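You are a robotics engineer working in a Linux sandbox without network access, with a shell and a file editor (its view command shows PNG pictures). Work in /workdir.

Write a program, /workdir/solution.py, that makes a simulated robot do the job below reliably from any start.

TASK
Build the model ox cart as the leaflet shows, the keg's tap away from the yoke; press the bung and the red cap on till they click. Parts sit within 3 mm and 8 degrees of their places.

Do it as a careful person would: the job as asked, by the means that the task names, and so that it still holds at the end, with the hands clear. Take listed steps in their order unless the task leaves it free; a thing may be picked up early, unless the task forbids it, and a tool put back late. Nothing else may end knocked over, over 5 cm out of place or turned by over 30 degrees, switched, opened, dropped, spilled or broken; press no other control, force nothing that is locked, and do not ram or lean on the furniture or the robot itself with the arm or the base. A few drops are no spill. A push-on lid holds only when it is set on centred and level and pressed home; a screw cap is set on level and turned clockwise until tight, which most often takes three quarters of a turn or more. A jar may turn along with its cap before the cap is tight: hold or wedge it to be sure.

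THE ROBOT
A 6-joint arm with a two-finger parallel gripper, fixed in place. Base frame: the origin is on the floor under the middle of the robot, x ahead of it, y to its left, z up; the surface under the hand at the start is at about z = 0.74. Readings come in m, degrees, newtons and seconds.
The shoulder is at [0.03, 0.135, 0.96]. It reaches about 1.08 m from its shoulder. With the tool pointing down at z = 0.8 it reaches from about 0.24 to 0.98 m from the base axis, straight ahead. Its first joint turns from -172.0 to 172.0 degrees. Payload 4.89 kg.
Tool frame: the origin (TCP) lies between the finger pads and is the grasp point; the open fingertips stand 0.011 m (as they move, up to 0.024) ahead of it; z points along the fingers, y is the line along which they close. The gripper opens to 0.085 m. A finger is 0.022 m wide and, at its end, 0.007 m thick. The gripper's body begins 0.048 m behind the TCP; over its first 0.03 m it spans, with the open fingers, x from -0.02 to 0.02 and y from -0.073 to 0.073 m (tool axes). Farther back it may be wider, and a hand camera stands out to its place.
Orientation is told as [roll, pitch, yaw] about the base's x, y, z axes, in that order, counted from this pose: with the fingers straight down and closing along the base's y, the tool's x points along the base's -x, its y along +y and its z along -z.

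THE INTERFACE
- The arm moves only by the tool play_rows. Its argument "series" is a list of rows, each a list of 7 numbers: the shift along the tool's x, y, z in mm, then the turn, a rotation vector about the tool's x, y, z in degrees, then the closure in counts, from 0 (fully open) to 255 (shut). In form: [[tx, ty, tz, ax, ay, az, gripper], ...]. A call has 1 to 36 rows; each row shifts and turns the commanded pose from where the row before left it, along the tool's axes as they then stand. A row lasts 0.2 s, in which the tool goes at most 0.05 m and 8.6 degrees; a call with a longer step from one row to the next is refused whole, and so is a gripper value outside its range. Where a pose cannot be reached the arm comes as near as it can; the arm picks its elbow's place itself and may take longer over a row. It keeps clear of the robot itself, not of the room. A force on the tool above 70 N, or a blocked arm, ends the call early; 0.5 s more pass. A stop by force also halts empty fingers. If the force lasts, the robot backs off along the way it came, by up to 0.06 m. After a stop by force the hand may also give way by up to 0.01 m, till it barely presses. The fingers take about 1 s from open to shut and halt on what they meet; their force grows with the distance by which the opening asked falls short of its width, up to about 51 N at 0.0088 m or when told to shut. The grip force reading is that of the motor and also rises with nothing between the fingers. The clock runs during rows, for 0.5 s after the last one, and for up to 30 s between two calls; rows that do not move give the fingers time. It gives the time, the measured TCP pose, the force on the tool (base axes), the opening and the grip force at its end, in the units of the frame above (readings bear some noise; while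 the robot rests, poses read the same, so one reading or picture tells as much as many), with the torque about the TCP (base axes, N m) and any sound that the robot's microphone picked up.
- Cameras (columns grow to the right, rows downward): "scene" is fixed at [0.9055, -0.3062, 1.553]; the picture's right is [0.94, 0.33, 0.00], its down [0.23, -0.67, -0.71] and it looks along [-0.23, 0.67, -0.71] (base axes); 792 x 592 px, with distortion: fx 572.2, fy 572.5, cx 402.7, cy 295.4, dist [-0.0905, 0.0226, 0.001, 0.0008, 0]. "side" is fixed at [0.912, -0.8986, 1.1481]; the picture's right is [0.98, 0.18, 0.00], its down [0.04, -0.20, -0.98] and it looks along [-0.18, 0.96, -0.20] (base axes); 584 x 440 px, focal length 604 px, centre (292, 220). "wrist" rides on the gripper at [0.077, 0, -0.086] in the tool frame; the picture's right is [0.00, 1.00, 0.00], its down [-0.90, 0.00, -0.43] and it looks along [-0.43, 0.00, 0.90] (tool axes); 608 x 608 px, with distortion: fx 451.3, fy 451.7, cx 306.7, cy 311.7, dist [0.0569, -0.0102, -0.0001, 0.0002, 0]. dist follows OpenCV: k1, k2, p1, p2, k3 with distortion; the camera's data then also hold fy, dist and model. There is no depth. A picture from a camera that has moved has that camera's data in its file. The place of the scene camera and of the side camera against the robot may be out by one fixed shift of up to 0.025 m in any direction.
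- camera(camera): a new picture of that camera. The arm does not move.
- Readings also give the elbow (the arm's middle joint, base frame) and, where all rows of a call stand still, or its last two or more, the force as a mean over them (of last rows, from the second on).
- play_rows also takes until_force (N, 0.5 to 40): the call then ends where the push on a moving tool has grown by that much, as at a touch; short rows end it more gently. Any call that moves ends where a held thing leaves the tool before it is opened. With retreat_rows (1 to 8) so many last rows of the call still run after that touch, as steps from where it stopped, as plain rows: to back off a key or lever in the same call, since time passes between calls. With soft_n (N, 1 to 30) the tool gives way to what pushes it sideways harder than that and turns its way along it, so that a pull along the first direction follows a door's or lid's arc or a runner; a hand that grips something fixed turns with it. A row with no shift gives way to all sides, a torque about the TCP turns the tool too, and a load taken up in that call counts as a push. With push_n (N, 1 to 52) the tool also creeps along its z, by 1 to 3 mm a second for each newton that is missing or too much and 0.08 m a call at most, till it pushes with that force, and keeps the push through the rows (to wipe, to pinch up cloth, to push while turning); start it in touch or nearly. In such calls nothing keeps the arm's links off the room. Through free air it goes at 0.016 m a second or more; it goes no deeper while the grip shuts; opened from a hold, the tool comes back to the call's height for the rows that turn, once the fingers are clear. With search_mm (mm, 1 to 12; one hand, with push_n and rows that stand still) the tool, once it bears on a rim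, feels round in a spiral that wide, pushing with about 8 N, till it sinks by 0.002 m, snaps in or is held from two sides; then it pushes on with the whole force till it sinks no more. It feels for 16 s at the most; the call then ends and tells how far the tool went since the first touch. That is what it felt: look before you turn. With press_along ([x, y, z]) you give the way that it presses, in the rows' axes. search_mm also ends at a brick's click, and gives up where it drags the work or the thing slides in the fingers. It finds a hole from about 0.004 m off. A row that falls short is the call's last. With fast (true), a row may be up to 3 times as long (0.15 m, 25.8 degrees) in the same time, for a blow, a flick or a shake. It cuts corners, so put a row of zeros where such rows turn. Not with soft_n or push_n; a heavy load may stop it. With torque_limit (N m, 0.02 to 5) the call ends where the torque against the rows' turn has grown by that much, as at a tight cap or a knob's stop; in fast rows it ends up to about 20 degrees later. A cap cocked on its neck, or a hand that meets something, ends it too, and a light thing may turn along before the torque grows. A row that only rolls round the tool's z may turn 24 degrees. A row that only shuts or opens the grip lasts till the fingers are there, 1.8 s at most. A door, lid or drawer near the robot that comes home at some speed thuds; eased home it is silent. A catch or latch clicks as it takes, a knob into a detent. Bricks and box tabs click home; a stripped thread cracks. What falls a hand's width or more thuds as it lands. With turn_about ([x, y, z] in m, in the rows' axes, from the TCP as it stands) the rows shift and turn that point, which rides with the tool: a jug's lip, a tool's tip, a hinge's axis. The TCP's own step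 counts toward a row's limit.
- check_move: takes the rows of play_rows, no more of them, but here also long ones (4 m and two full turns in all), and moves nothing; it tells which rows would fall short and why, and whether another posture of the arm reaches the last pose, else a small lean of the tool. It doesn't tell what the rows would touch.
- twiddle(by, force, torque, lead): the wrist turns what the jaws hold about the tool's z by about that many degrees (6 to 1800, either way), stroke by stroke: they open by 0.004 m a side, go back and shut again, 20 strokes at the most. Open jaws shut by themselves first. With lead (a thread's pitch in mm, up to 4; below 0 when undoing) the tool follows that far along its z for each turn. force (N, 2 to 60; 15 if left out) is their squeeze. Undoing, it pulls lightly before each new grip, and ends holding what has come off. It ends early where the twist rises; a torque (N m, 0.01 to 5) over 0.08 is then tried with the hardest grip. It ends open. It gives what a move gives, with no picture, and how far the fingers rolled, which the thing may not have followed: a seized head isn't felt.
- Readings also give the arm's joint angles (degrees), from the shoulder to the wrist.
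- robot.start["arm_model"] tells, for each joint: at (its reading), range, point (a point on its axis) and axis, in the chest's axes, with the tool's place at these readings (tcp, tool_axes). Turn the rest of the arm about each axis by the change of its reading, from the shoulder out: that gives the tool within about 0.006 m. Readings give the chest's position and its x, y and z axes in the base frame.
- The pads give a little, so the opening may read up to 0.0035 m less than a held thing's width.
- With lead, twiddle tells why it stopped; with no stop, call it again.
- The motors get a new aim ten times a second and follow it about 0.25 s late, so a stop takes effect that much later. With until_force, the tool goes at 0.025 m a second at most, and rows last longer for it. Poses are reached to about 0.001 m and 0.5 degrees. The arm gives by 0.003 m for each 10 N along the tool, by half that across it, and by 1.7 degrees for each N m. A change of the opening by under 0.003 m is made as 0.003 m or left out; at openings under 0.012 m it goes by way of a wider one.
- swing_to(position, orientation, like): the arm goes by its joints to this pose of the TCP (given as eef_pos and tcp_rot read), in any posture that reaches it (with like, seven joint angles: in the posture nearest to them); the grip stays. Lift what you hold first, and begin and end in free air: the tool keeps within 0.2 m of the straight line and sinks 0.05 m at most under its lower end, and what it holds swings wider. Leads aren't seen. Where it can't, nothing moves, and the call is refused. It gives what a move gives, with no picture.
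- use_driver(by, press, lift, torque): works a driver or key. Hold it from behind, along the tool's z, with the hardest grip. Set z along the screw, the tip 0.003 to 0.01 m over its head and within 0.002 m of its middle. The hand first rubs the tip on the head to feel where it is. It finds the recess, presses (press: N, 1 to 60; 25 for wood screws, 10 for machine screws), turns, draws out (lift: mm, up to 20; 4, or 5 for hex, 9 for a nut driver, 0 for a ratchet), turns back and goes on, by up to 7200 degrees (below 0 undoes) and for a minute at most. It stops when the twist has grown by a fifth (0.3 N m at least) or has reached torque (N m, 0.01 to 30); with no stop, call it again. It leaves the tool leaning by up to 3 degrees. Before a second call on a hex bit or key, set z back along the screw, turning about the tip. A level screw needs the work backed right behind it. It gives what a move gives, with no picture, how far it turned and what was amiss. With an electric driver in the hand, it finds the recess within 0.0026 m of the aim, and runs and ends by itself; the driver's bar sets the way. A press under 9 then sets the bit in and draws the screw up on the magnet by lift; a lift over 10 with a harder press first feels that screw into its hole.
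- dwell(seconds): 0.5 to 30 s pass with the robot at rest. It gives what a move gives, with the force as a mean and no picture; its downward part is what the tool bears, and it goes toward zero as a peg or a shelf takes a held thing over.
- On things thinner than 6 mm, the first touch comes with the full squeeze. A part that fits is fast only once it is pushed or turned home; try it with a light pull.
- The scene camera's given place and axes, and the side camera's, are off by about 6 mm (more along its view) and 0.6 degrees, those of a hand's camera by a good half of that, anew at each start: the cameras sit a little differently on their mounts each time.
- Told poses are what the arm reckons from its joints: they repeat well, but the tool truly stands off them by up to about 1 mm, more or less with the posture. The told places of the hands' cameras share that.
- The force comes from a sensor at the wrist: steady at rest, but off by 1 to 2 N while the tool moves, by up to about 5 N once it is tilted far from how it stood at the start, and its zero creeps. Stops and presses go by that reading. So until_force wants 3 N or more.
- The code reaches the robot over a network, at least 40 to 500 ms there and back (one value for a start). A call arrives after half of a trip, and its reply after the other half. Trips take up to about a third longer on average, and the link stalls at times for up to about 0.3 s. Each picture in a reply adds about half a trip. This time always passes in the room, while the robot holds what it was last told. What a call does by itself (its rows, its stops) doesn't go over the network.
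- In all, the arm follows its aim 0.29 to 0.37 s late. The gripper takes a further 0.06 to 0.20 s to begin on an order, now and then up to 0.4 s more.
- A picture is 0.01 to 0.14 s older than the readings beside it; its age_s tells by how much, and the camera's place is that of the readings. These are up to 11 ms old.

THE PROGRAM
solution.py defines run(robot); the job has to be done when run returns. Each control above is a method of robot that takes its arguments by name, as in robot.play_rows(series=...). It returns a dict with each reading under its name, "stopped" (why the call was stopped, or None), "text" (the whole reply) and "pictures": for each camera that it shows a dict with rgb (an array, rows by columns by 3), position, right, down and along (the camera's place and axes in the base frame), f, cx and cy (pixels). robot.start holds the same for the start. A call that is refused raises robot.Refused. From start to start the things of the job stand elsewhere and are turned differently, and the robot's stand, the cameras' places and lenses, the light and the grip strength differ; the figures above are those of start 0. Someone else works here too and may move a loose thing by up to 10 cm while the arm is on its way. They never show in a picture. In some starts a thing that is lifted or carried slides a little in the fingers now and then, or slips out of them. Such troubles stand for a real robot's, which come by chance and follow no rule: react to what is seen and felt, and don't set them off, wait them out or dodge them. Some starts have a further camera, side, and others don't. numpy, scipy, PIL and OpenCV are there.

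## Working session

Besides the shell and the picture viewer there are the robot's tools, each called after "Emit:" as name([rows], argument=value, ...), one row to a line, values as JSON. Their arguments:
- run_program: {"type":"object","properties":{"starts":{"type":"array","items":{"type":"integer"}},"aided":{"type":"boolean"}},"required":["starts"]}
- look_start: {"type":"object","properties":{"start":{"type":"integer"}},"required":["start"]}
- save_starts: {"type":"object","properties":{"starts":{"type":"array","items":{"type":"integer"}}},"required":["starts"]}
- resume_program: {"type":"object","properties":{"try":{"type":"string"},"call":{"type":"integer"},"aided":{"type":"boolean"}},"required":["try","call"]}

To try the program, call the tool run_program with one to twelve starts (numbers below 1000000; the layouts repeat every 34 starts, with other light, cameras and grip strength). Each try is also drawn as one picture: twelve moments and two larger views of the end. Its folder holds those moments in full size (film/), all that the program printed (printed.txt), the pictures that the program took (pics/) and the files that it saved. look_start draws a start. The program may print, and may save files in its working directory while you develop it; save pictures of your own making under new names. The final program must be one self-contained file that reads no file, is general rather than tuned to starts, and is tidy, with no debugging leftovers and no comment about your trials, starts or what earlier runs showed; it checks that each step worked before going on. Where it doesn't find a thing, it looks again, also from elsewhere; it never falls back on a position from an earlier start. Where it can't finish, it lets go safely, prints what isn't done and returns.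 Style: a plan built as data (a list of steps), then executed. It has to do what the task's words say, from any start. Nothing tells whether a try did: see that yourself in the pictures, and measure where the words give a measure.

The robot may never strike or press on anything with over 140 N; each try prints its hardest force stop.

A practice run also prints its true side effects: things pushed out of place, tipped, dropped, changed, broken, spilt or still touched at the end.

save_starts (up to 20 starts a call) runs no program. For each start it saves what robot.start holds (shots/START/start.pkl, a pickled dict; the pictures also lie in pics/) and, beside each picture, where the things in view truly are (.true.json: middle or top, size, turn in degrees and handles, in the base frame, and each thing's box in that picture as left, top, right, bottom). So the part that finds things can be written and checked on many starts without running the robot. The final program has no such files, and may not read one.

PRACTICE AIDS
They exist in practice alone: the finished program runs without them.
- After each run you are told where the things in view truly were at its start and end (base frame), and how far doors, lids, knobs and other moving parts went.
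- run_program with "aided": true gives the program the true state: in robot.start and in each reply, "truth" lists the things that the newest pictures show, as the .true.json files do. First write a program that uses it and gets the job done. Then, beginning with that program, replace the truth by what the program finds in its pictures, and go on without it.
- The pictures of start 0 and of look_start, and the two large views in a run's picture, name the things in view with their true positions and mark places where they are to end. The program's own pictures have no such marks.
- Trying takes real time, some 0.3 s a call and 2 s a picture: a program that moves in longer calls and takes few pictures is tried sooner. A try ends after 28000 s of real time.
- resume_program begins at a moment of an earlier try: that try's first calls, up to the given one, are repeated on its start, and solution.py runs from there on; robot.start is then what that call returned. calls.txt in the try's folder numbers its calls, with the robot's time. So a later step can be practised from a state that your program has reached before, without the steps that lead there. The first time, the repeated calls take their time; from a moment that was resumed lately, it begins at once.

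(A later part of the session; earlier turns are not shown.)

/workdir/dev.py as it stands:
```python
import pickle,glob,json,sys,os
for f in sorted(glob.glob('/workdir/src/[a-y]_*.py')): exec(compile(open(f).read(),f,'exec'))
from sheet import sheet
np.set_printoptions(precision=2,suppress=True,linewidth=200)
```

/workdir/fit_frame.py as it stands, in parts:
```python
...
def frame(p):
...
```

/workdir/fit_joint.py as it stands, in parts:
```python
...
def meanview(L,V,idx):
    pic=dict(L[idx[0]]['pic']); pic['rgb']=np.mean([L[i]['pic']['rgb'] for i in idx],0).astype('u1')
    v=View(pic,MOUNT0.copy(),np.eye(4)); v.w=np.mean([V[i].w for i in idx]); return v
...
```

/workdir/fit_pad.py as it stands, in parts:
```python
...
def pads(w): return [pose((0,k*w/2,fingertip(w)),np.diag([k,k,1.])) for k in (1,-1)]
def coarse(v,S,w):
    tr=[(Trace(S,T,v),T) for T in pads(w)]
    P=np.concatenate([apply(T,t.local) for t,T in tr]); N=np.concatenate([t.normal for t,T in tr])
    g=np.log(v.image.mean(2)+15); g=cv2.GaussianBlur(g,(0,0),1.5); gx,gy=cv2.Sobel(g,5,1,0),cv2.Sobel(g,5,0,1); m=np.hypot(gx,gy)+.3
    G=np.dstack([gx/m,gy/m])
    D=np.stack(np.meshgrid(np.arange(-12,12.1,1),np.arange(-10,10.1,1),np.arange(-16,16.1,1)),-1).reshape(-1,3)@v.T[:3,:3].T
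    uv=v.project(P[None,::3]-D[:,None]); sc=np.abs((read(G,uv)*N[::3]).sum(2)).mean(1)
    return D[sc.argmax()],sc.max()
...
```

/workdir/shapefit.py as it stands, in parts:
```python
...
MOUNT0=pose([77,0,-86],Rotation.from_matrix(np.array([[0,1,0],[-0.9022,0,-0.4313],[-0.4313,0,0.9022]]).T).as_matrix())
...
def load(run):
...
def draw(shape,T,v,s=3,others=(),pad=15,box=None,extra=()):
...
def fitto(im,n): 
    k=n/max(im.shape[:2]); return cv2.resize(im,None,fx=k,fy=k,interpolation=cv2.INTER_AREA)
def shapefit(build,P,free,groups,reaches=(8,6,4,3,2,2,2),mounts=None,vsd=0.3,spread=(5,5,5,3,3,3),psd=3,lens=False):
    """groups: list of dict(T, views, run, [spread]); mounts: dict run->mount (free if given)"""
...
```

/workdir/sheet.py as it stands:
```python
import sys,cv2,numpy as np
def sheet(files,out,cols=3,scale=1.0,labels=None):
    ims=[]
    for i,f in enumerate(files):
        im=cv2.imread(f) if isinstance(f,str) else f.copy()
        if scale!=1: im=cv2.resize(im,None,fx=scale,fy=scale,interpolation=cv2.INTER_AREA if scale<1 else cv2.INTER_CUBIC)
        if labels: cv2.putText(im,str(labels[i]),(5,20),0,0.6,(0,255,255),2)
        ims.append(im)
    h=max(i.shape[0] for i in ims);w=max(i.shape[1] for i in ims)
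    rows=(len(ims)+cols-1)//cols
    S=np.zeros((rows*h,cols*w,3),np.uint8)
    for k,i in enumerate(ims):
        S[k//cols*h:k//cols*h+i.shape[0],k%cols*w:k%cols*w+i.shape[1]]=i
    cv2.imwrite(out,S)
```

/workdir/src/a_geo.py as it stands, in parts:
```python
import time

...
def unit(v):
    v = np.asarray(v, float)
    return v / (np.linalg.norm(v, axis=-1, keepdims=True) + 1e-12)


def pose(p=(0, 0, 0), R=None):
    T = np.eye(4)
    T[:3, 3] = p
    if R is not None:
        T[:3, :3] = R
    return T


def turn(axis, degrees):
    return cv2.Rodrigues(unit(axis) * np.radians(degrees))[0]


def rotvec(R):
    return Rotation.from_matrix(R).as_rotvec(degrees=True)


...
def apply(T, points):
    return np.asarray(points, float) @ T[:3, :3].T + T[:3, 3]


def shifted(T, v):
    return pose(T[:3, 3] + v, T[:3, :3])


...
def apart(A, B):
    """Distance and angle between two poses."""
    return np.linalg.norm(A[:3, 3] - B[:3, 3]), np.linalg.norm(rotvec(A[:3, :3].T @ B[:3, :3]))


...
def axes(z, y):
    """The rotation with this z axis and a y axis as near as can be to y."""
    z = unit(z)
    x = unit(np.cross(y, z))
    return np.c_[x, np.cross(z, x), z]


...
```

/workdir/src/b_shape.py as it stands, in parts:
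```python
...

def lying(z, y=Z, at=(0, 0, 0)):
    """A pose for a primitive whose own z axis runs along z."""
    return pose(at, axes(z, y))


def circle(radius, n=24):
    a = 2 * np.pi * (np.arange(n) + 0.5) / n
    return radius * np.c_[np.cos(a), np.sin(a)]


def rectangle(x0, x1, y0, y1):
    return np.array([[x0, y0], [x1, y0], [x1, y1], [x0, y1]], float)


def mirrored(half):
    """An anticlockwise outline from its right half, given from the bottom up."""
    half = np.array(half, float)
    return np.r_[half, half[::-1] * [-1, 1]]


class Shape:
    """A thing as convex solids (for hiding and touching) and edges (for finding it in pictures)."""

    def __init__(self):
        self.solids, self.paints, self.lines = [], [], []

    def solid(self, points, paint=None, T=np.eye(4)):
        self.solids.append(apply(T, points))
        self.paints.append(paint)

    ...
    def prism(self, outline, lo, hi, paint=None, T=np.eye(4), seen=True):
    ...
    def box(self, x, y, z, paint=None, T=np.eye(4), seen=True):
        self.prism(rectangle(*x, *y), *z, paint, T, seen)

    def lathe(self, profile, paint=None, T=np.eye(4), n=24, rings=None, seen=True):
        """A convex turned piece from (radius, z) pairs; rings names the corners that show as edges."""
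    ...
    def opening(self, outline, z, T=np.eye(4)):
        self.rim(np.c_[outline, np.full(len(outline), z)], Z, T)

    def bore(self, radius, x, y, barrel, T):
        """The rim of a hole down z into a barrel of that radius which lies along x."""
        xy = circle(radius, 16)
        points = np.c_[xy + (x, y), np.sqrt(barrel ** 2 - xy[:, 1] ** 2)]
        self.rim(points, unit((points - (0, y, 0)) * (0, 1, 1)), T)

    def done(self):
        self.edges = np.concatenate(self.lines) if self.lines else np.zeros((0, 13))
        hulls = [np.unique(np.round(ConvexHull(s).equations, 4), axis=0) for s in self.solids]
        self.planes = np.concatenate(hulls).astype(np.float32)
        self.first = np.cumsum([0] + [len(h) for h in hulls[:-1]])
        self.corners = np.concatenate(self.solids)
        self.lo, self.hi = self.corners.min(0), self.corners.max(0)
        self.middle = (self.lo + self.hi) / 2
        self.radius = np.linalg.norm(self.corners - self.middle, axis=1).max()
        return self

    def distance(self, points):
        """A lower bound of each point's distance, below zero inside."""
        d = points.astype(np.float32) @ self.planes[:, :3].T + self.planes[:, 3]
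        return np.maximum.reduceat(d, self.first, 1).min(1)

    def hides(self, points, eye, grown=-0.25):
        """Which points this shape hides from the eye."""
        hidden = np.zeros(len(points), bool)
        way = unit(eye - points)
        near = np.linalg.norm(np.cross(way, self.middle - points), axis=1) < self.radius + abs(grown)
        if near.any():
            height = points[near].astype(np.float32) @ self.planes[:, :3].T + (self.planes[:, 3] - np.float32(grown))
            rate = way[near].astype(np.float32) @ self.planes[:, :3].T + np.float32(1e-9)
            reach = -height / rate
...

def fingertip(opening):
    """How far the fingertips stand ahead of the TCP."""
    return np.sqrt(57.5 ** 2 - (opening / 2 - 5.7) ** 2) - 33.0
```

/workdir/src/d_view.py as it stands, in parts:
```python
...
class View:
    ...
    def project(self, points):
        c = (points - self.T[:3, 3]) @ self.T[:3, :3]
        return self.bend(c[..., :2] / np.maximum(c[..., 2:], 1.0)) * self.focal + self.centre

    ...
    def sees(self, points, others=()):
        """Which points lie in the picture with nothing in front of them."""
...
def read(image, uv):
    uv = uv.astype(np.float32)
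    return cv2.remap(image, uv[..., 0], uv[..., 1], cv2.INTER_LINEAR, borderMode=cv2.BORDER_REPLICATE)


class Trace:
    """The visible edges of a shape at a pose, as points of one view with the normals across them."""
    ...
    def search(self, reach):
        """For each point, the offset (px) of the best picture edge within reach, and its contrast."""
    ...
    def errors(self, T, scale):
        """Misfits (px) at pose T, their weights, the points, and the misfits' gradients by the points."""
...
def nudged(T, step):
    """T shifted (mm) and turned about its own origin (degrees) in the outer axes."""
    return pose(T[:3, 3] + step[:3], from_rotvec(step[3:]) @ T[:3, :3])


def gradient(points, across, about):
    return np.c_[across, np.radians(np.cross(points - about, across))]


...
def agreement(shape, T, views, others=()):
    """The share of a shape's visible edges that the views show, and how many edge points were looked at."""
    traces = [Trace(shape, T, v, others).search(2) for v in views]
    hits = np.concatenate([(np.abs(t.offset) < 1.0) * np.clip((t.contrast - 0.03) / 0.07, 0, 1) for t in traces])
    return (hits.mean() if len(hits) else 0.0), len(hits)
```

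```bash
cd /workdir && python - <<'E'
import re
s=open('src/b_shape.py').read()
old=s[s.index("    def done(self):"):s.index("    def distance(self, points):")]
new='''    def done(self):
        self.edges = np.concatenate(self.lines) if self.lines else np.zeros((0, 13))
        hulls = [ConvexHull(s) for s in self.solids]
        faces = [np.unique(np.round(h.equations, 4), axis=0) for h in hulls]
        self.planes = np.concatenate(faces).astype(np.float32)
        self.first = np.cumsum([0] + [len(f) for f in faces[:-1]])
        self.corners = np.concatenate(self.solids)
        self.lo, self.hi = self.corners.min(0), self.corners.max(0)
        self.middle = (self.lo + self.hi) / 2
        self.radius = np.linalg.norm(self.corners - self.middle, axis=1).max()
        self.cloud = np.concatenate([creases(h) for h in hulls])
        spacing = np.sqrt(sum(h.area for h in hulls) / 600)
        dots = [speckle(h, spacing) for h in hulls]
        paints = np.repeat([PAINTS.index(p) if p else -1 for p in self.paints], [len(d) for d in dots])
        dots = np.concatenate(dots)
        bare = (self.distance(dots[:, :3] + 0.3 * dots[:, 3:]) > 0) & (paints >= 0)
        self.dots, self.normals, self.paint = dots[bare, :3], dots[bare, 3:], paints[bare]
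        return self

    def repaint(self, paint, where):
        self.paint[where(*self.dots.T)] = PAINTS.index(paint)
        return self

'''
s=s.replace(old,new)
s=s.replace('''class Shape:
''','''def creases(hull):
    """Points along the edges of a convex solid, a few millimetres apart."""
    found = [hull.points[hull.vertices]]
    for face, (corners, neighbours) in enumerate(zip(hull.simplices, hull.neighbors)):
        for k, other in enumerate(neighbours):
            if other > face and hull.equations[face, :3] @ hull.equations[other, :3] < 0.9999:
                a, b = hull.points[np.delete(corners, k)]
                found.append(np.linspace(a, b, int(np.linalg.norm(b - a) / 4) + 2)[1:-1])
    found = np.concatenate(found)
    return found[np.unique(np.round(found / 2.5), axis=0, return_index=True)[1]]


def speckle(hull, spacing):
    """Points strewn evenly over the faces of a convex solid, with their normals."""
    a, b, c = hull.points[hull.simplices].transpose(1, 0, 2)
    areas = np.cumsum(np.linalg.norm(np.cross(b - a, c - a), axis=1) / 2)
    face = np.searchsorted(areas, np.arange(0.5 * spacing ** 2, areas[-1], spacing ** 2))
    u, v = (np.arange(len(face))[:, None] * step % 1 for step in (0.7549, 0.5698))
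    u, v = np.where(u + v > 1, 1 - u, u), np.where(u + v > 1, 1 - v, v)
    return np.c_[a[face] + u * (b - a)[face] + v * (c - a)[face], hull.equations[face, :3]]


class Shape:
''')
s=s[:s.index("def fingertip")].rstrip()+"\n"
s=s.replace("def lying(z","PAINTS = [\"table\", \"white\", \"blue\", \"bed\", \"dark\", \"wheel\", \"iron\", \"pale\", \"oak\", \"brass\", \"red\"]\n\n\ndef lying(z")
open('src/b_shape.py','w').write(s)
E
cat > src/c_models.py <<'E'


# ---------------------------------------------------------------- the kit, its racks and the gripper

ACROSS = pose(R=np.c_[Y, Z, X])
STAKE_HOLES = [(x, y) for x in (-109, -45, 19) for y in (-41, 41)]
RACK_HOLES = [(x, y) for x in (-50, 0, 50) for y in (-25, 25)]


def frame_shape():
    s = Shape()
    s.box((-155, 155), (-100, 100), (0, 14.6), "dark")
    s.prism([(-130, -50), (39.5, -50), (62.5, -36.2), (86, -8.7), (86, 8.7), (62.5, 36.2), (39.5, 50), (-130, 50)],
            90, 104, "bed")
    s.box((86, 152.3), (-8.7, 8.7), (90, 104), "bed")
    s.box((130.4, 140.4), (-5, 5), (104, 115.6), "pale")
    s.lathe([(2.75, 115.6), (2.75, 125), (2, 126)], "pale", pose((135.4, 0, 0)))
    for hole in STAKE_HOLES:
        s.opening(circle(4.85, 16) + hole, 104)
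    for x in (-73, -17):
        s.opening(rectangle(x - 5.5, x + 5.5, -14.5, 14.5), 104)
    for side in (-1, 1):
        s.lathe([(8, 50), (8, 102), (5.7, 105)], "pale", lying(side * Y, at=(-45, 0, 78)), 32)
        s.bore(3.1, side * 91.8, 0, 8, pose((-45, 0, 78), turn(Z, 90)))
    s.lathe([(12.5, -50), (12.5, 50)], None, lying(Y, at=(-45, 0, 78)))
    s.lathe([(5.8, 14.6), (5.8, 90)], None, pose((105.5, 0, 0)))
    s.box((-65, -25), (-25, 25), (14.6, 90), seen=False)
    return s.done()


def wheel_rack_shape():
    s = Shape()
    s.box((-55, 55), (-60, 60), (0, 7), "blue")
    for y in (-52, -31, 24, 45):
        s.box((-48, 48), (y, y + 7), (7, 24), "blue")
    return s.done()


def stake_rack_shape():
    s = Shape()
    s.box((-70, 140), (-45, 45), (0, 28), "blue")
    for y in (-25, 25):
        s.opening(circle(3.3, 12) + (110, y), 28)
    return s.done()


def board_shape():
    s = Shape()
    s.box((-215, 25), (-90, 90), (0, 18), "blue")
    for x in (-185, -135):
        s.opening(rectangle(x - 6, x + 6, -62.8, -33.2), 18)
    s.opening(circle(6.5, 16) + (-60, 50), 18)
    for y in (30, 72):
        s.box((-165, -105), (y - 4, y + 4), (18, 23), "blue", seen=False)
    s.box((-9, 9), (-11, 11), (18, 52), "blue", seen=False)
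    return s.done()


def leaflet_shape():
    s = Shape()
    s.box((-214, 214), (0, 315), (-1, 1), "white", pose((0, 0, 1), turn(X, 59)))
    s.box((-214, 214), (0, 190), (0, 2), "white")
    for x in (-140, 140):
        s.prism([(0, 0), (190, 0), (103, 171)], x - 1, x + 1, None, ACROSS, seen=False)
    return s.done()


def wheel_shape():
    s = Shape()
    s.lathe([(58, -6), (58, 6)], "wheel", n=64)
    s.lathe([(14, -15), (14, 15)], "wheel")
    for side in (-1, 1):
        s.opening(circle(8.65), 15, lying(side * Z, Y))
    return s.done().repaint("iron", lambda x, y, z: np.hypot(x, y) > 55)


def peg_shape(head, shank, paint):
    s = Shape()
    s.lathe(head, paint)
    s.lathe(shank, paint, rings=[0])
    return s.done()


def saddle_shape():
    s = Shape()
    s.prism(mirrored([(29, 0), (29, 21), (26, 21), (13, 8)]), -7, 7, "pale", ACROSS)
    s.prism(mirrored([(11.5, -11), (14, -8.5), (14, 0)]), -4.8, 4.8, "pale", ACROSS)
    return s.done()


def keg_shape():
    s = Shape()
    half = [(28.5, 10), (27.8, 25), (27.4, 31.2), (25.9, 41), (25.3, 47.2), (23.9, 50.2)]
    s.lathe([(r, -x) for r, x in half[::-1]] + half, "oak", lying(X), 48, [0, 1, 2, 3, 4, 7, 8, 9, 10, 11])
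    s.bore(6.25, 0, 0, 28.5, np.eye(4))
    s.lathe([(2.9, -71), (2.9, -50.2)], "brass", lying(X, at=(0, 0, -11.2)), 12, [])
    s.lathe([(4.4, -15), (4.4, -4)], "brass", pose((-60, 0, 0)), 12)
    s.box((-61, -59), (-7.4, 7.4), (-3.7, 3.9), "brass")
    s.lathe([(2.9, -21), (2.9, -11.2)], "brass", pose((-71, 0, 0)), 12, [0])
    return s.done().repaint("iron", lambda x, y, z: (np.abs(np.abs(np.abs(x) - 36) - 8) < 3) & (np.hypot(y, z) > 24))


def yoke_shape():
    s = Shape()
    s.prism(mirrored([(18, 0), (34, 4), (56, 4), (72, -1), (72, 13), (56, 18), (34, 18), (18, 14)]), -10, 10,
            "pale", ACROSS)
    s.opening(rectangle(-5.7, 5.7, -5.7, 5.7), 14)
    for y in (-61.2, -29, 29, 61.2):
        s.lathe([(2.2, -25), (2.2, 3)], "dark", pose((0, y, 0)), 12, [0])
    return s.done()


def cap_shape():
    s = Shape()
    s.lathe([(9, 0), (9, 12), (8.2, 15.4), (5.8, 18.1), (2.3, 19.7), (0.5, 20)], "red")
    return s.done()


def fingertip(opening):
    """How far the fingertips stand ahead of the TCP."""
    return np.sqrt(57.5 ** 2 - (opening / 2 - 5.7) ** 2) - 33.0


@functools.cache
def pads_shape(opening):
    """The two finger pads, in the tool frame."""
    s = Shape()
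    a = np.radians(np.arange(0, 91, 15))
    outline = mirrored([(11, -37.4), *np.c_[6 + 5 * np.cos(a), 5 * np.sin(a) - 5]])
    for side in (-1, 1):
        T = pose((0, side * opening / 2, fingertip(opening)), np.c_[side * X, Z, -side * Y])
        s.prism(outline, -6.5, -1.5, T=T)
        metal = len(s.lines)
        s.prism(outline, -1.5, 0, T=T)
        for line in s.lines[metal:]:
            line[:, 12] = 0
        s.box((-7, 7), (-40, -9), (-13.5, -5.5), T=T, seen=False)
        s.box((-7, 7), (-60, -38.4), (-30, -2), T=T, seen=False)
    return s.done()


@functools.cache
def hand_shape(opening, camera=True):
    """The room that the gripper takes up, in the tool frame."""
    s, w, t = Shape(), opening / 2, fingertip(opening)
    for side in (-1, 1):
        T = pose(R=np.c_[side * Y, Z, side * X])
        s.prism(mirrored([(11, t - 38), (11, t - 2), (9, t)]), -w - 7, -w, T=pose(R=np.c_[side * X, Z, -side * Y]),
                seen=False)
        s.prism([(w + 6, t - 40), (w + 20, t - 40), (w + 14, t - 14), (w + 6, t - 6)], -9, 9, T=T, seen=False)
        s.prism([(w, t - 60), (w + 35, t - 60), (w + 35, t - 46), (w + 20, t - 35), (w, t - 38)], -16, 16,
                T=T, seen=False)
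        s.solid([(y, z, x) for x in (-21, 21) for y, z in
                 [(0, -98), (72, -98), (76, -70), (w + 35, t - 50), (w + 2, t - 46), (0, -60)]], T=T)
    if camera:
        s.lathe([(48, -200), (48, -100), (42, -70), (30, -50)], n=32, seen=False)
        s.box((20, 98), (-24, 24), (-118, -68), seen=False)
        s.box((-62, -20), (-24, 24), (-140, -90), seen=False)
    return s.done()


SHAPES = {
    "frame": frame_shape(), "wheel rack": wheel_rack_shape(), "stake rack": stake_rack_shape(),
    "board": board_shape(), "leaflet": leaflet_shape(), "wheel": wheel_shape(), "saddle": saddle_shape(),
    "keg": keg_shape(), "yoke": yoke_shape(), "cap": cap_shape(),
    "pin": peg_shape([(6.5, 0), (6.5, 18), (4.2, 20)], [(1.1, -22), (2.75, -18), (2.75, 0)], "brass"),
    "bung": peg_shape([(9, 0), (9, 15), (7, 17)], [(4.3, -8), (5.75, -6), (5.75, 0)], "dark"),
    "stake": peg_shape([(6.5, 0), (6, 71), (4.1, 75)], [(3, -12), (4.5, -10), (4.5, 0)], "pale"),
}
E
sed -i 's/^import time$/import functools\nimport itertools/' src/a_geo.py
cat > gt.py <<'E'
from shapefit import *
import fit_joint,fit_pad
RUNS=[f'007_start{s}' for s in (0,2,3,5,7,9,12,13,16,21,23,29)]
NAMES={'cart frame':'frame','cart wheel':'wheel','linchpin':'pin','stake':'stake','keg saddle':'saddle','little keg':'keg','yoke':'yoke','bung':'bung','yoke cap':'cap'}
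def truthlist(L):
    th={}
    for l in L:
        for t in l['truth'] or []: th[(t['name'],tuple(t['centre']))]=t
    return [(NAMES[t['name']],1000*np.array(t['centre']),t['yaw'],t['tilt']) for t in th.values() if t['name'] in NAMES]
if __name__=='__main__':
    import time; 
    out={}
    SP=fit_pad.pad(PP:=dict(fit_pad.PP,t=6.5,t0=1.5)).done()
    for run in RUNS:
        L,V,M=load(run); H=fit_joint.meanview(L,V,list(range(15)))
        d,sc=fit_pad.coarse(H,SP,H.w); mounts={1:shifted(MOUNT0,d)}; H.T=mounts[1].copy()
        GH=[dict(T=T,views=[H],run=1,hand=1,spread=(.02,.3,.02,.3,.02,.02)) for T in fit_pad.pads(85.1)]
        import io,contextlib
        with contextlib.redirect_stdout(io.StringIO()):
            shapefit(fit_pad.pad,PP,[],GH,reaches=(4,3,2,2),mounts=mounts); m0=mounts[1].copy()
            k,c,yaw,_=[t for t in truthlist(L) if t[0]=='frame'][0]
            for v in V: v.T=v.tool@mounts[1]
            G=[dict(T=pose([c[0],c[1],740],turn(Z,yaw)),views=V[11:],run=1,spread=(3,3,1,.01,.01,1))]
            shapefit(lambda p:SHAPES['frame'],{},[],G+GH,reaches=(8,6,4,3,2,2,2),mounts=mounts)
        for v in V: v.T=v.tool@mounts[1]
        print(run,round(sc,2),m0[:3,3]-MOUNT0[:3,3],mounts[1][:3,3]-m0[:3,3],rotvec(mounts[1][:3,:3]@MOUNT0[:3,:3].T),G[0]['T'][:3,3]-G[0]['T0'][:3,3],np.round(agreement(SHAPES['frame'],G[0]['T'],V[11:])[0],2))
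        out[run]=(mounts[1],G[0]['T'])
    pickle.dump(out,open('v/mounts.pkl','wb'))
E
time python gt.py
```

```text
007_start0 0.72 [-0.3   2.57  5.42] [ 0.1   0.77 -0.44] [-0.31  0.03  0.19] [ 0.43  0.63 -0.11] 0.94
007_start2 0.72 [ 0.06 -0.4  -0.85] [ 0.92  0.24 -0.5 ] [0.22 0.32 0.39] [-0.07 -0.78  0.13] 0.9
007_start3 0.63 [-2.65 -1.14  5.09] [ 0.11  0.21 -0.58] [-0.15  0.1  -0.43] [0.17 0.26 0.26] 0.9
007_start5 0.68 [-1.03 -0.64 -3.68] [ 0.12 -0.1  -0.06] [-0.   -0.07  0.19] [ 1.13 -0.28 -0.53] 0.93
007_start7 0.64 [-2.44 -0.91  6.65] [ 0.02  0.1  -1.26] [ 0.05  0.05 -0.43] [-0.57  0.77  0.49] 0.91
007_start9 0.7 [-7.26 -2.13  7.47] [ 0.08  0.47 -0.43] [-0.4  -0.28  0.69] [ 0.11 -0.07 -0.82] 0.93
007_start12 0.64 [ 0.1   3.07 -1.36] [ 0.39  0.08 -0.81] [-0.22  0.23  0.17] [-0.36  1.13  1.11] 0.92
007_start13 0.72 [1.23 1.22 3.47] [ 0.77 -0.74 -0.62] [-0.33 -0.18 -0.49] [-0.77  0.3  -0.07] 0.86
007_start16 0.65 [-0.98  2.69  1.95] [ 0.75 -1.54  0.3 ] [-0.27 -0.27  0.32] [ 0.58 -0.88  0.03] 0.91
007_start21 0.68 [ 1.56 -2.72  4.39] [ 0.43 -0.57 -0.92] [ 0.08 -0.1  -0.47] [-1.15  0.12 -0.01] 0.88
007_start23 0.76 [-0.24 -3.79 -2.69] [ 1.24  0.02 -0.43] [0.02 0.16 0.18] [-1.01 -0.64 -0.29] 0.94
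007_start29 0.7 [ 0.29  3.21 -3.92] [-0.43  0.61  0.55] [-0.18 -0.31  0.33] [ 0.36  1.29 -0.3 ] 0.86
real	0m9.820s
user	0m13.599s
sys	0m0.794s
```

```bash
cd /workdir && cat > gt2.py <<'E'
from gt import *
MO=pickle.load(open('v/mounts.pkl','rb'))
def views(run):
    L,V,M=load(run)
    for v in V: v.T=v.tool@MO[run][0]
    return L,V
def best(k,cands,V,spread,others,reaches=(8,5,3,2)):
    S=SHAPES[k]; V=[v for v in V if v.sees(apply(cands[0],[S.middle]))[0]] if S.radius<80 else V
    r=[(agreement(S,U,V,others)[0],i,U) for i,U in enumerate(fit(S,c,V,spread,others,reaches) for c in cands)]
    r=max(r,key=lambda x:x[:2]); return r[2],r[0]
if __name__=='__main__':
  GT={}
  for run in RUNS:
    L,V=views(run); tl=truthlist(L); W=[('frame',MO[run][1])]; msg=''
    oth=lambda:[(SHAPES[k],T) for k,T in W]
    ws=[t for t in tl if t[0]=='wheel']; ax=unit(ws[1][1]-ws[0][1])
    W+=[('wheel',pose(t[1],axes(ax,Z))) for t in ws]
    st=[t for t in tl if t[0]=='stake']; W+=[('stake',pose(t[1]*[1,1,0]+768*Z)) for t in st]
    yk=[t for t in tl if t[0]=='yoke'][0]; W+=[('yoke',pose(yk[1]*[1,1,0]+792*Z,turn(Z,yk[2])))]
    for k,c,yaw,tilt in tl:
        S=SHAPES[k]; Rs=[]
        if k=='keg': Rs=[turn(Z,yaw)@turn(Y,p)@turn(X,r) for p,r in ([(0,tilt),(0,-tilt)] if not 12<tilt<21 else [(tilt,0),(-tilt,0),(0,tilt),(0,-tilt)])]
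        elif k in('pin','bung') or (k=='saddle' and tilt>60): Rs=[turn(Z,yaw+a)@turn(Y,90) for a in range(0,360,30)]
        elif k in('saddle','cap'): Rs=[turn(Z,yaw)]
        if Rs:
            T,a=best(k,[pose(c-R@S.middle,R) for R in Rs],V,(2,2,1,4,4,15 if len(Rs)>4 else 2),oth(),(5,3,2)); W.append((k,T)); msg+=f' {k} {a:.2f}'
    for k,cs in (('wheel rack',[pose((ws[0][1]+ws[1][1])/2*[1,1,0]+740*Z,axes(Z,ax))]),('stake rack',[pose(np.mean([t[1] for t in st],0)*[1,1,0]+740*Z,turn(Z,st[0][2]))]),('board',[pose(yk[1]*[1,1,0]+740*Z,turn(Z,yk[2]))])):
        T,a=best(k,cs,V,(1,1,.5,.01,.01,1),oth()); W.append((k,T)); msg+=f' {k} {a:.2f}'
    print(run,msg); GT[run]=W
  pickle.dump(GT,open('v/gt.pkl','wb'))
E
time python gt2.py
cat > t3.py <<'E'
from gt2 import *
import io,contextlib
GT=pickle.load(open('v/gt.pkl','rb'))
def G(p): return type('g',(),p)
def wr(p):
    g=G(p); s=Shape(); s.box((-g.x,g.x),(-g.y,g.y),(0,g.z))
    for k in (-1,1):
        for a,b in ((g.a,g.b),(g.c,g.d)): s.box((-g.rx,g.rx),sorted((k*a,k*b)),(g.z,g.h))
    return s
def sr(p):
    g=G(p); s=Shape(); s.box((g.x0,g.x1),(-g.y,g.y),(0,g.z))
    for y in (-g.hy,g.hy): s.opening(circle(g.r,12)+(g.hx,y),g.z)
    return s
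def bd(p):
    g=G(p); s=Shape(); s.box((g.x0,g.x1),(-g.y,g.y),(0,g.z))
    for x in (g.s0,g.s1): s.opening(rectangle(x-g.sx,x+g.sx,g.y0,g.y1),g.z)
    s.opening(circle(g.r,16)+(g.hx,g.hy),g.z)
    for y in (g.r0,g.r1): s.box((g.a,g.b),(y-g.rw,y+g.rw),(g.z,g.rh))
    return s
VV={r:views(r)[1] for r in RUNS[:7]}
ims=[]
for k,f,P in (('wheel rack',wr,dict(x=55,y=60,z=7,a=24,b=31,c=45,d=52,rx=48,h=24)),('stake rack',sr,dict(x0=-70,x1=140,y=45,z=28,hy=25,hx=110,r=3.3)),('board',bd,dict(x0=-215,x1=25,y=90,z=18,s0=-185,s1=-135,sx=6,y0=-62.8,y1=-33.2,r=6.5,hx=-60,hy=50,r0=30,r1=72,a=-165,b=-105,rw=4,rh=23))):
    gs=[dict(T=dict(GT[r])[k],views=VV[r],others=[(SHAPES[a],T) for a,T in GT[r] if a!=k],spread=(.5,.5,.3,.01,.01,.5)) for r in VV]
    P=shapefit(f,P,list(P),gs,reaches=(5,4,3,2,2)); S=f(P).done()
    for g,i in ((gs[0],8 if k!='board' else 5),(gs[5],1 if k!='board' else 5)): ims.append(fitto(draw(S,g['T'],g['views'][i],3,g['others']),600))
sheet(ims,'v/a.png',3)
E
python t3.py
```

```text
007_start0  pin 0.84 pin 0.82 saddle 0.77 saddle 0.77 keg 0.91 bung 0.86 cap 0.93 wheel rack 0.73 stake rack 0.93 board 0.94
007_start2  pin 0.74 pin 0.69 saddle 0.70 saddle 0.69 keg 0.73 bung 0.85 wheel rack 0.61 stake rack 0.77 board 0.69
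007_start3  pin 0.88 pin 0.89 saddle 0.71 saddle 0.71 keg 0.81 bung 0.88 wheel rack 0.71 stake rack 0.92 board 0.93
007_start5  pin 0.85 pin 0.91 saddle 0.76 saddle 0.80 keg 0.90 bung 0.89 wheel rack 0.76 stake rack 0.90 board 0.95
007_start7  pin 0.81 pin 0.62 saddle 0.78 saddle 0.80 keg 0.80 bung 0.73 wheel rack 0.61 stake rack 0.88 board 0.78
007_start9  pin 0.61 pin 0.64 saddle 0.57 saddle 0.53 keg 0.62 bung 0.61 cap 0.74 wheel rack 0.48 stake rack 0.44 board 0.56
007_start12  pin 0.95 pin 0.98 saddle 0.78 saddle 0.81 keg 0.95 bung 0.99 wheel rack 0.78 stake rack 0.95 board 0.97
007_start13  pin 0.67 pin 0.54 saddle 0.67 saddle 0.76 keg 0.64 bung 0.63 wheel rack 0.62 stake rack 0.69 board 0.64
007_start16  pin 0.86 pin 0.76 saddle 0.76 saddle 0.77 keg 0.91 bung 0.92 wheel rack 0.71 stake rack 0.95 board 0.96
007_start21  pin 0.42 pin 0.60 saddle 0.52 saddle 0.58 keg 0.60 bung 0.57 wheel rack 0.47 stake rack 0.58 board 0.48
007_start23  pin 0.90 pin 0.82 saddle 0.75 saddle 0.84 keg 0.91 bung 0.62 wheel rack 0.72 stake rack 0.97 board 0.98
007_start29  pin 0.53 pin 0.72 saddle 0.71 saddle 0.76 keg 0.60 bung 0.70 wheel rack 0.64 stake rack 0.65 board 0.66
rms 0.49 x=54.76(0.03); y=59.75(0.03); z=7.29(0.07); a=23.31(0.03); b=30.73(0.04); c=45.31(0.04); d=52.77(0.03); rx=49.63(0.04); h=27.04(0.08)
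rms 0.261 x0=-70.00(0.21); x1=140.09(0.20); y=45.07(0.02); z=27.62(0.06); hy=25.03(0.06); hx=110.05(0.21); r=3.33(0.04)
rms 0.341 x0=-214.86(0.20); x1=24.82(0.21); y=89.99(0.03); z=17.65(0.05); s0=-184.89(0.20); s1=-134.99(0.20); sx=5.86(0.03); y0=-62.90(0.07); y1=-33.15(0.07); r=6.56(0.06); hx=-59.88(0.21); hy=50.02(0.08); r0=28.52(0.04); r1=71.55(0.04); a=-164.40(0.21); b=-105.55(0.22); rw=3.44(0.02); rh=23.01(0.09)
real	0m26.028s
user	0m25.945s
sys	0m0.239s
```

View /workdir/v/a.png

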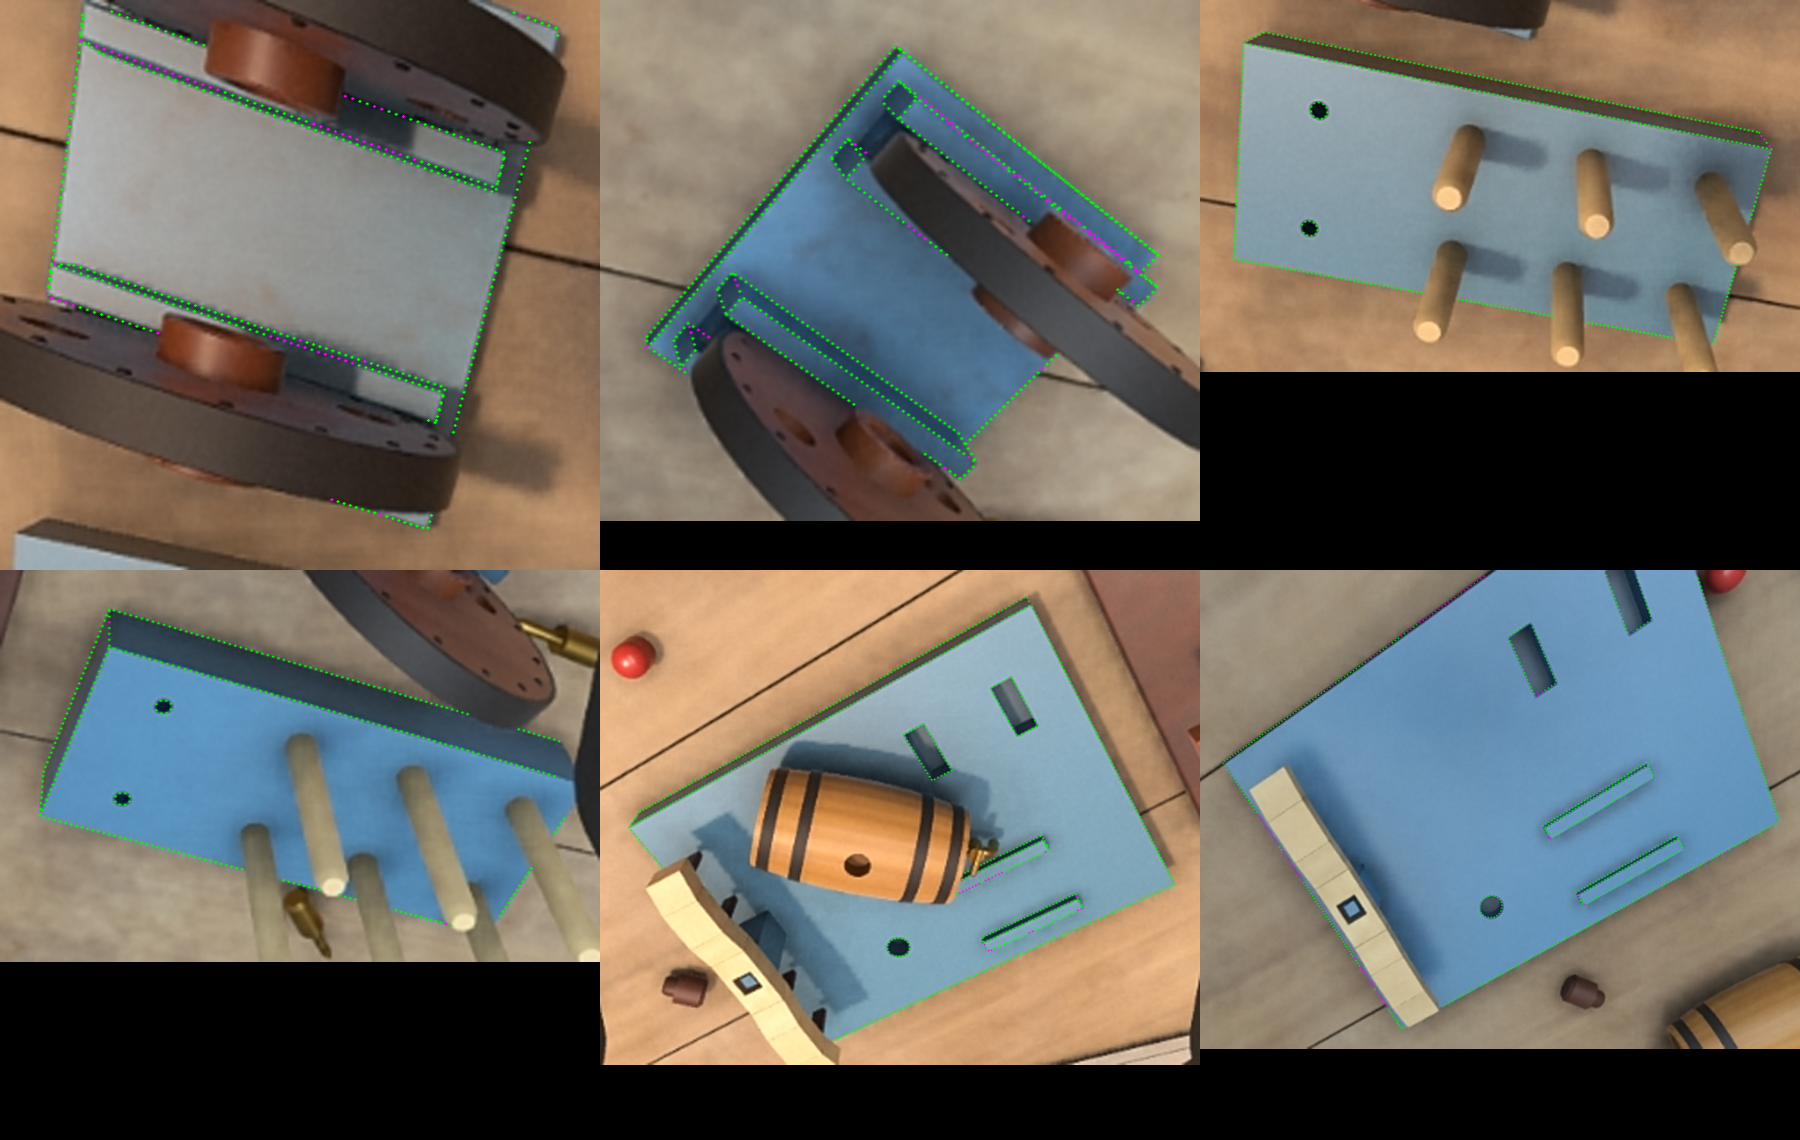

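```bash
cd /workdir && python - <<'E'
s=open('src/c_models.py').read()
s=s.replace('''    for y in (-52, -31, 24, 45):
        s.box((-48, 48), (y, y + 7), (7, 24), "blue")''','''    for y in (-49, -27, 27, 49):
        s.box((-50, 50), (y - 3.7, y + 3.7), (7, 27), "blue")''')
s=s.replace('''    for y in (30, 72):
        s.box((-165, -105), (y - 4, y + 4), (18, 23), "blue", seen=False)''','''    for y in (28.5, 71.5):
        s.box((-164.5, -105.5), (y - 3.5, y + 3.5), (18, 23), "blue")''')
open('src/c_models.py','w').write(s)
E
cat > t4.py <<'E'
from gt2 import *
GT=pickle.load(open('v/gt.pkl','rb'))
def bundle(V,W,mount,vs=(0.3,0.03),lens=False):
    W=[(k,T.copy()) for k,T in W]; idx=[i for i,(k,T) in enumerate(W) if k in('frame','board','stake rack','yoke')]
    n=6+6*len(idx)+6*len(V)+5; D=np.zeros((len(V),6)); T0=[T.copy() for k,T in W]
    for reach in (5,4,3,2,2,2):
        H=np.zeros((n,n)); g=np.zeros(n); H[:6,:6]+=np.diag([.05]*3+[2]*3); res=[]
        for i in range(n-5,n): H[i,i]=1e-2 if lens else 1e9
        for j,v in enumerate(V):
            v.T=nudged(v.tool@mount,D[j]); s=slice(6+6*len(idx)+6*j,12+6*len(idx)+6*j); w=1/np.square([vs[0]]*3+[vs[1]]*3); H[s,s]+=np.diag(w); g[s]-=w*D[j]
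            for a,i in enumerate(idx):
                k,T=W[i]; t=Trace(SHAPES[k],T,v,[(SHAPES[b],U) for m,(b,U) in enumerate(W) if m!=i]).search(reach)
                if len(t.uv)<5: continue
                miss,w,p,ac=t.errors(T,max(1.5,1.2*reach)); w=w/(0.3*reach)**2/4
                J=np.zeros((len(miss),n)); Jc=-gradient(p,ac,v.T[:3,3]); R=v.tool[:3,:3]
                J[:,:6]=np.c_[Jc[:,:3]@R,Jc[:,3:]@R]; J[:,6+6*a:12+6*a]=gradient(p,ac,T[:3,3]); J[:,s]=Jc
                xy=(t.uv-v.centre)/v.focal; rad=(xy*t.normal).sum(1); J[:,n-5:]=np.c_[rad,t.normal,rad*(xy**2).sum(1)*4.5,xy[:,1]*t.normal[:,1]]
                H+=J.T@(J*w[:,None]); g+=J.T@(w*miss); res.append(miss[w>.3*w.max()])
        for a,i in enumerate(idx):
            s=slice(6+6*a,12+6*a); w=1/np.square([5,5,1,.05,.05,3]); H[s,s]+=np.diag(w); g[s]+=w*np.r_[T0[i][:3,3]-W[i][1][:3,3],rotvec(T0[i][:3,:3]@W[i][1][:3,:3].T)]
        x=np.linalg.solve(H,g); mount=nudged(mount,x[:6]); D+=x[6+6*len(idx):n-5].reshape(-1,6)
        for a,i in enumerate(idx): W[i]=(W[i][0],nudged(W[i][1],x[6+6*a:12+6*a]))
        for v in V: v.focal=v.focal+x[-5]+[0,x[-1]]; v.centre=v.centre+x[-4:-2]; v.k1+=x[-2]*.01
    return mount,W,D,np.sqrt(np.mean(np.concatenate(res)**2))
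if __name__=='__main__':
  for run in RUNS:
    L,V=views(run)
    for vs,lens in (((.01,.001),False),((.01,.001),True),((.5,.05),False)):
        L,V=views(run); f0,c0,k0=V[0].focal.copy(),V[0].centre.copy(),V[0].k1
        m,W,D,r=bundle(V,GT[run],MO[run][0],vs,lens)
        print(run[9:],m[:3,3]-MO[run][0][:3,3],rotvec(m[:3,:3]@MO[run][0][:3,:3].T),round(r,2),[round(T[2,3]-740,1) for k,T in W if k in('frame','board','stake rack')] if 0 else '',(V[0].focal-f0,V[0].centre-c0,round(V[0].k1-k0,3)) if lens else D.std(0))
E
time python t4.py | sed 's/array//g'
```

```text
0 [-0.61 -0.58 -0.13] [-0.03  0.1  -0.16] 0.42  [0. 0. 0. 0. 0. 0.]
0 [ 0.09 -0.62 -2.2 ] [-0.03  0.01 -0.16] 0.43  (([2.62, 2.32]), ([-0.05,  0.87]), np.float64(0.001))
0 [-0.14 -0.37 -0.21] [-0.02  0.02 -0.17] 0.36  [0.26 0.23 0.25 0.02 0.02 0.02]
2 [-0.61 -1.16 -0.1 ] [-0.08  0.11 -0.32] 0.46  [0. 0. 0. 0. 0. 0.]
2 [-0.12 -1.28 -2.63] [-0.06 -0.   -0.31] 0.46  (([2.8 , 2.54]), ([-0.4 ,  1.59]), np.float64(0.002))
2 [-0.27 -0.81 -0.42] [-0.05  0.05 -0.32] 0.36  [0.27 0.21 0.38 0.02 0.02 0.02]
3 [-0.21  0.3   0.14] [-0.02  0.02  0.18] 0.44  [0. 0. 0. 0. 0. 0.]
3 [-0.08  0.19 -0.28] [-0.01 -0.    0.19] 0.44  (([0.32, 0.38]), ([-0.3 ,  0.25]), np.float64(0.002))
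3 [-0.12  0.39 -0.18] [-0.01 -0.    0.2 ] 0.39  [0.26 0.26 0.38 0.02 0.02 0.01]
5 [-0.58 -0.23  0.02] [-0.    0.08 -0.11] 0.46  [0. 0. 0. 0. 0. 0.]
5 [-0.42 -0.31 -2.26] [ 0.02 -0.04 -0.1 ] 0.45  (([2.2 , 1.85]), ([-0.31,  1.9 ]), np.float64(0.002))
5 [-0.3  -0.23 -0.61] [-0.01  0.03 -0.14] 0.36  [0.3  0.24 0.23 0.03 0.02 0.02]
7 [-0.32  0.65  0.37] [0.03 0.04 0.21] 0.45  [0. 0. 0. 0. 0. 0.]
7 [ 0.05  0.46 -0.65] [0.06 0.   0.23] 0.45  (([1.1 , 1.08]), ([-0.66,  0.31]), np.float64(0.002))
7 [-0.28  0.46 -0.19] [-0.    0.02  0.2 ] 0.4  [0.22 0.21 0.17 0.02 0.01 0.02]
9 [-0.1  -0.96 -0.02] [ 0.04 -0.02 -0.54] 0.45  [0. 0. 0. 0. 0. 0.]
9 [-0.18 -1.3  -1.27] [ 0.06 -0.01 -0.53] 0.44  (([0.85, 0.44]), ([-0.71,  0.69]), np.float64(0.005))
9 [-0.45 -1.18 -0.81] [ 0.02 -0.   -0.55] 0.36  [0.33 0.35 0.3  0.03 0.03 0.02]
12 [-0.7  -0.09  0.29] [ 0.    0.1  -0.03] 0.45  [0. 0. 0. 0. 0. 0.]
12 [-0.29 -0.21 -2.84] [ 0.02 -0.1  -0.02] 0.44  (([3.22, 2.98]), ([-0.36,  2.77]), np.float64(0.001))
12 [-0.26  0.   -0.11] [ 0.01  0.05 -0.01] 0.36  [0.23 0.17 0.21 0.02 0.02 0.02]
13 [-0.14  0.82  0.01] [0.01 0.   0.33] 0.5  [0. 0. 0. 0. 0. 0.]
13 [ 0.36  0.83 -1.14] [ 0.02 -0.04  0.33] 0.5  (([1.37, 1.51]), ([0.01, 0.28]), np.float64(0.001))
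13 [-0.31  0.77 -0.35] [0.02 0.01 0.33] 0.45  [0.22 0.22 0.32 0.02 0.02 0.02]
16 [-0.5  -0.3   0.22] [-0.03  0.06 -0.07] 0.46  [0. 0. 0. 0. 0. 0.]
16 [ 0.01 -0.55 -1.74] [ 0.01  0.01 -0.05] 0.45  (([2.14, 2.  ]), ([-0.72,  0.79]), np.float64(0.002))
16 [-0.31 -0.25 -0.18] [-0.03  0.03 -0.08] 0.39  [0.21 0.25 0.21 0.02 0.02 0.02]
21 [-0.1   1.22  0.03] [-0.04  0.01  0.59] 0.48  [0. 0. 0. 0. 0. 0.]
21 [-0.11  0.99 -0.59] [-0.   -0.01  0.62] 0.48  (([0.81, 0.46]), ([-0.68,  0.5 ]), np.float64(-0.0))
21 [-0.03  1.33 -0.08] [-0.02 -0.01  0.62] 0.43  [0.29 0.22 0.21 0.03 0.02 0.02]
23 [-0.29  0.02 -0.18] [ 0.02  0.04 -0.06] 0.43  [0. 0. 0. 0. 0. 0.]
23 [-0.07 -0.18 -1.77] [ 0.05 -0.04 -0.04] 0.43  (([1.95, 1.48]), ([-0.51,  1.12]), np.float64(-0.0))
23 [-0.15 -0.07 -0.52] [ 0.01  0.01 -0.06] 0.38  [0.27 0.2  0.24 0.02 0.02 0.02]
29 [-0.93 -0.69 -0.53] [ 0.03  0.16 -0.34] 0.46  [0. 0. 0. 0. 0. 0.]
29 [-0.14 -0.82 -3.33] [ 0.05 -0.01 -0.33] 0.46  (([3.1 , 3.16]), ([-0.34,  1.85]), np.float64(0.001))
29 [-0.35 -0.7  -0.47] [ 0.03  0.09 -0.32] 0.42  [0.17 0.15 0.17 0.02 0.02 0.02]
real	0m39.505s
user	1m12.927s
sys	0m0.474s
```

```bash
cd /workdir && cat > t5.py <<'E'
from t4 import *
MO2={};GT2={};S={}
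for run in RUNS:
    L,V=views(run); m,W,D,r=bundle(V,GT[run],MO[run][0],(.01,.001))
    for v in V: v.T=v.tool@m
    W=[(k,fit(SHAPES[k],T,V,(1,1,1,2,2,2),[(SHAPES[b],U) for j,(b,U) in enumerate(W) if j!=i],(4,3,2))) if k not in('frame','board','stake rack','yoke') else (k,T) for i,(k,T) in enumerate(W)]
    MO2[run]=(m,dict(W)['frame']); GT2[run]=W
    rows=[]
    allc=np.concatenate([apply(T,SHAPES[k].corners) for k,T in W])[:,:2]; hull=ConvexHull(allc)
    P=np.random.default_rng(0).uniform(allc.min(0),allc.max(0),(3000,2)); P=P[(P@hull.equations[:,:2].T+hull.equations[:,2]).max(1)<0]; P=np.c_[P,np.full(len(P),740.5)]
    oth=[(SHAPES[k],T) for k,T in W]
    for j,v in enumerate(V):
        Q=P[v.sees(P,oth)]
        if len(Q): rows.append(np.c_[np.zeros(len(Q)),np.full(len(Q),j),np.full(len(Q),-1),np.ones(len(Q)),read(v.image,v.project(Q)[None])[0]])
        for i,(k,T) in enumerate(W):
            s=SHAPES[k]; p=apply(T,s.dots+0.5*s.normals); n=s.normals@T[:3,:3].T
            ok=((unit(v.T[:3,3]-p)*n).sum(1)>0.5)&(n[:,2]>0.3)&v.sees(p,oth)
            if ok.any(): rows.append(np.c_[s.paint[ok],np.full(ok.sum(),j),np.full(ok.sum(),list(SHAPES).index(k)),n[ok,2],read(v.image,v.project(p[ok])[None])[0]])
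    S[run]=np.concatenate(rows)
    R=S[run]; tab=np.median(R[R[:,0]==0,4:],0); allm=np.median(np.concatenate([v.rgb[::8,::8].reshape(-1,3) for v in V[4:]]),0)
    print(run,tab,allm/tab,np.array([np.median(R[(R[:,0]==0)&(R[:,1]==j),5]) for j in (1,2,3,5,6,7,8,11,12,13,14)]).round())
pickle.dump(MO2,open('v/mounts.pkl','wb')); pickle.dump(GT2,open('v/gt.pkl','wb')); pickle.dump(S,open('v/colours.pkl','wb'))
E
time python t5.py
cat > t6.py <<'E'
from dev import *
S=pickle.load(open('v/colours.pkl','rb'))
ims=[np.full((620,620,3),255,'u1') for _ in range(3)]
cols=[(150,150,150),(0,0,0),(255,100,0),(0,100,255),(90,0,90),(200,0,200),(0,0,0),(0,200,0),(0,200,255),(160,160,0),(0,0,255)]
for run,R in S.items():
    c=np.log(R[:,4:]+6); c=c-np.median(c[R[:,0]==0],0)
    f=np.c_[c[:,0]-c[:,1],c[:,1]-c[:,2],c.mean(1)]
    for k in range(len(PAINTS)):
        F=f[R[:,0]==k]; F=F[np.random.permutation(len(F))[:200]]
        for im,(a,b) in zip(ims,((0,1),(0,2),(1,2))):
            sc=(330,330,180); of=(230,300,470)
            for x in F: cv2.circle(im,(int(of[a]+sc[a]*x[a]),620-int(of[b]+sc[b]*x[b])),1,cols[k],-1)
for k,p in enumerate(PAINTS): cv2.putText(ims[0],p,(500,20+20*k),0,.6,cols[k],2)
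sheet(ims,'v/a.png',3)
E
python t6.py
```

```text
007_start0 [197.48 154.42 113.81] [0.87 0.87 0.87] [151. 177. 180. 167. 153. 160. 131. 156. 156. 146. 142.]
007_start2 [154.84 129.76 100.37] [0.88 0.89 0.91] [129. 134. 136. 125. 125. 142. 115. 134. 135. 120. 132.]
007_start3 [154.   136.34 117.46] [0.91 0.91 0.94] [134. 136. 157. 141. 145. 139. 136. 138. 144. 133. 139.]
007_start5 [157.71 136.85 108.56] [0.85 0.85 0.89] [129. 153. 161. 155. 133. 138. 100. 149. 135. 142. 139.]
007_start7 [140.61 125.09 101.77] [0.92 0.94 0.96] [130. 132. 129. 120. 132. 128. 122. 119. 128. 120. 121.]
007_start9 [151.87 138.86 118.46] [0.92 0.94 0.95] [145. 156. 149. 131. 134. 131. 122. 146. 147. 141. 136.]
007_start12 [192.59 172.25 142.44] [0.9  0.89 0.91] [190. 188. 195. 153. 159. 166. 155. 176. 181. 186. 159.]
007_start13 [155.54 123.26  91.38] [0.91 0.91 0.93] [117. 124. 132. 129. 132. 138. 112. 130. 133. 121. 122.]
007_start16 [160.54 128.24  93.76] [0.9  0.89 0.91] [121. 132. 141. 136. 134. 127. 108. 128. 130. 118. 133.]
007_start21 [171.67 143.05 110.69] [0.9  0.91 0.92] [147. 162. 154. 135. 162. 126. 139. 140. 141. 141. 136.]
007_start23 [165.59 135.31 100.79] [0.9  0.89 0.91] [133. 141. 151. 136. 144. 131. 132. 138. 139. 128. 136.]
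007_start29 [151.87 122.5   91.97] [0.92 0.92 0.95] [119. 127. 135. 127. 127. 120. 109. 127. 129. 120. 121.]
real	0m37.004s
user	0m47.615s
sys	0m0.265s
```

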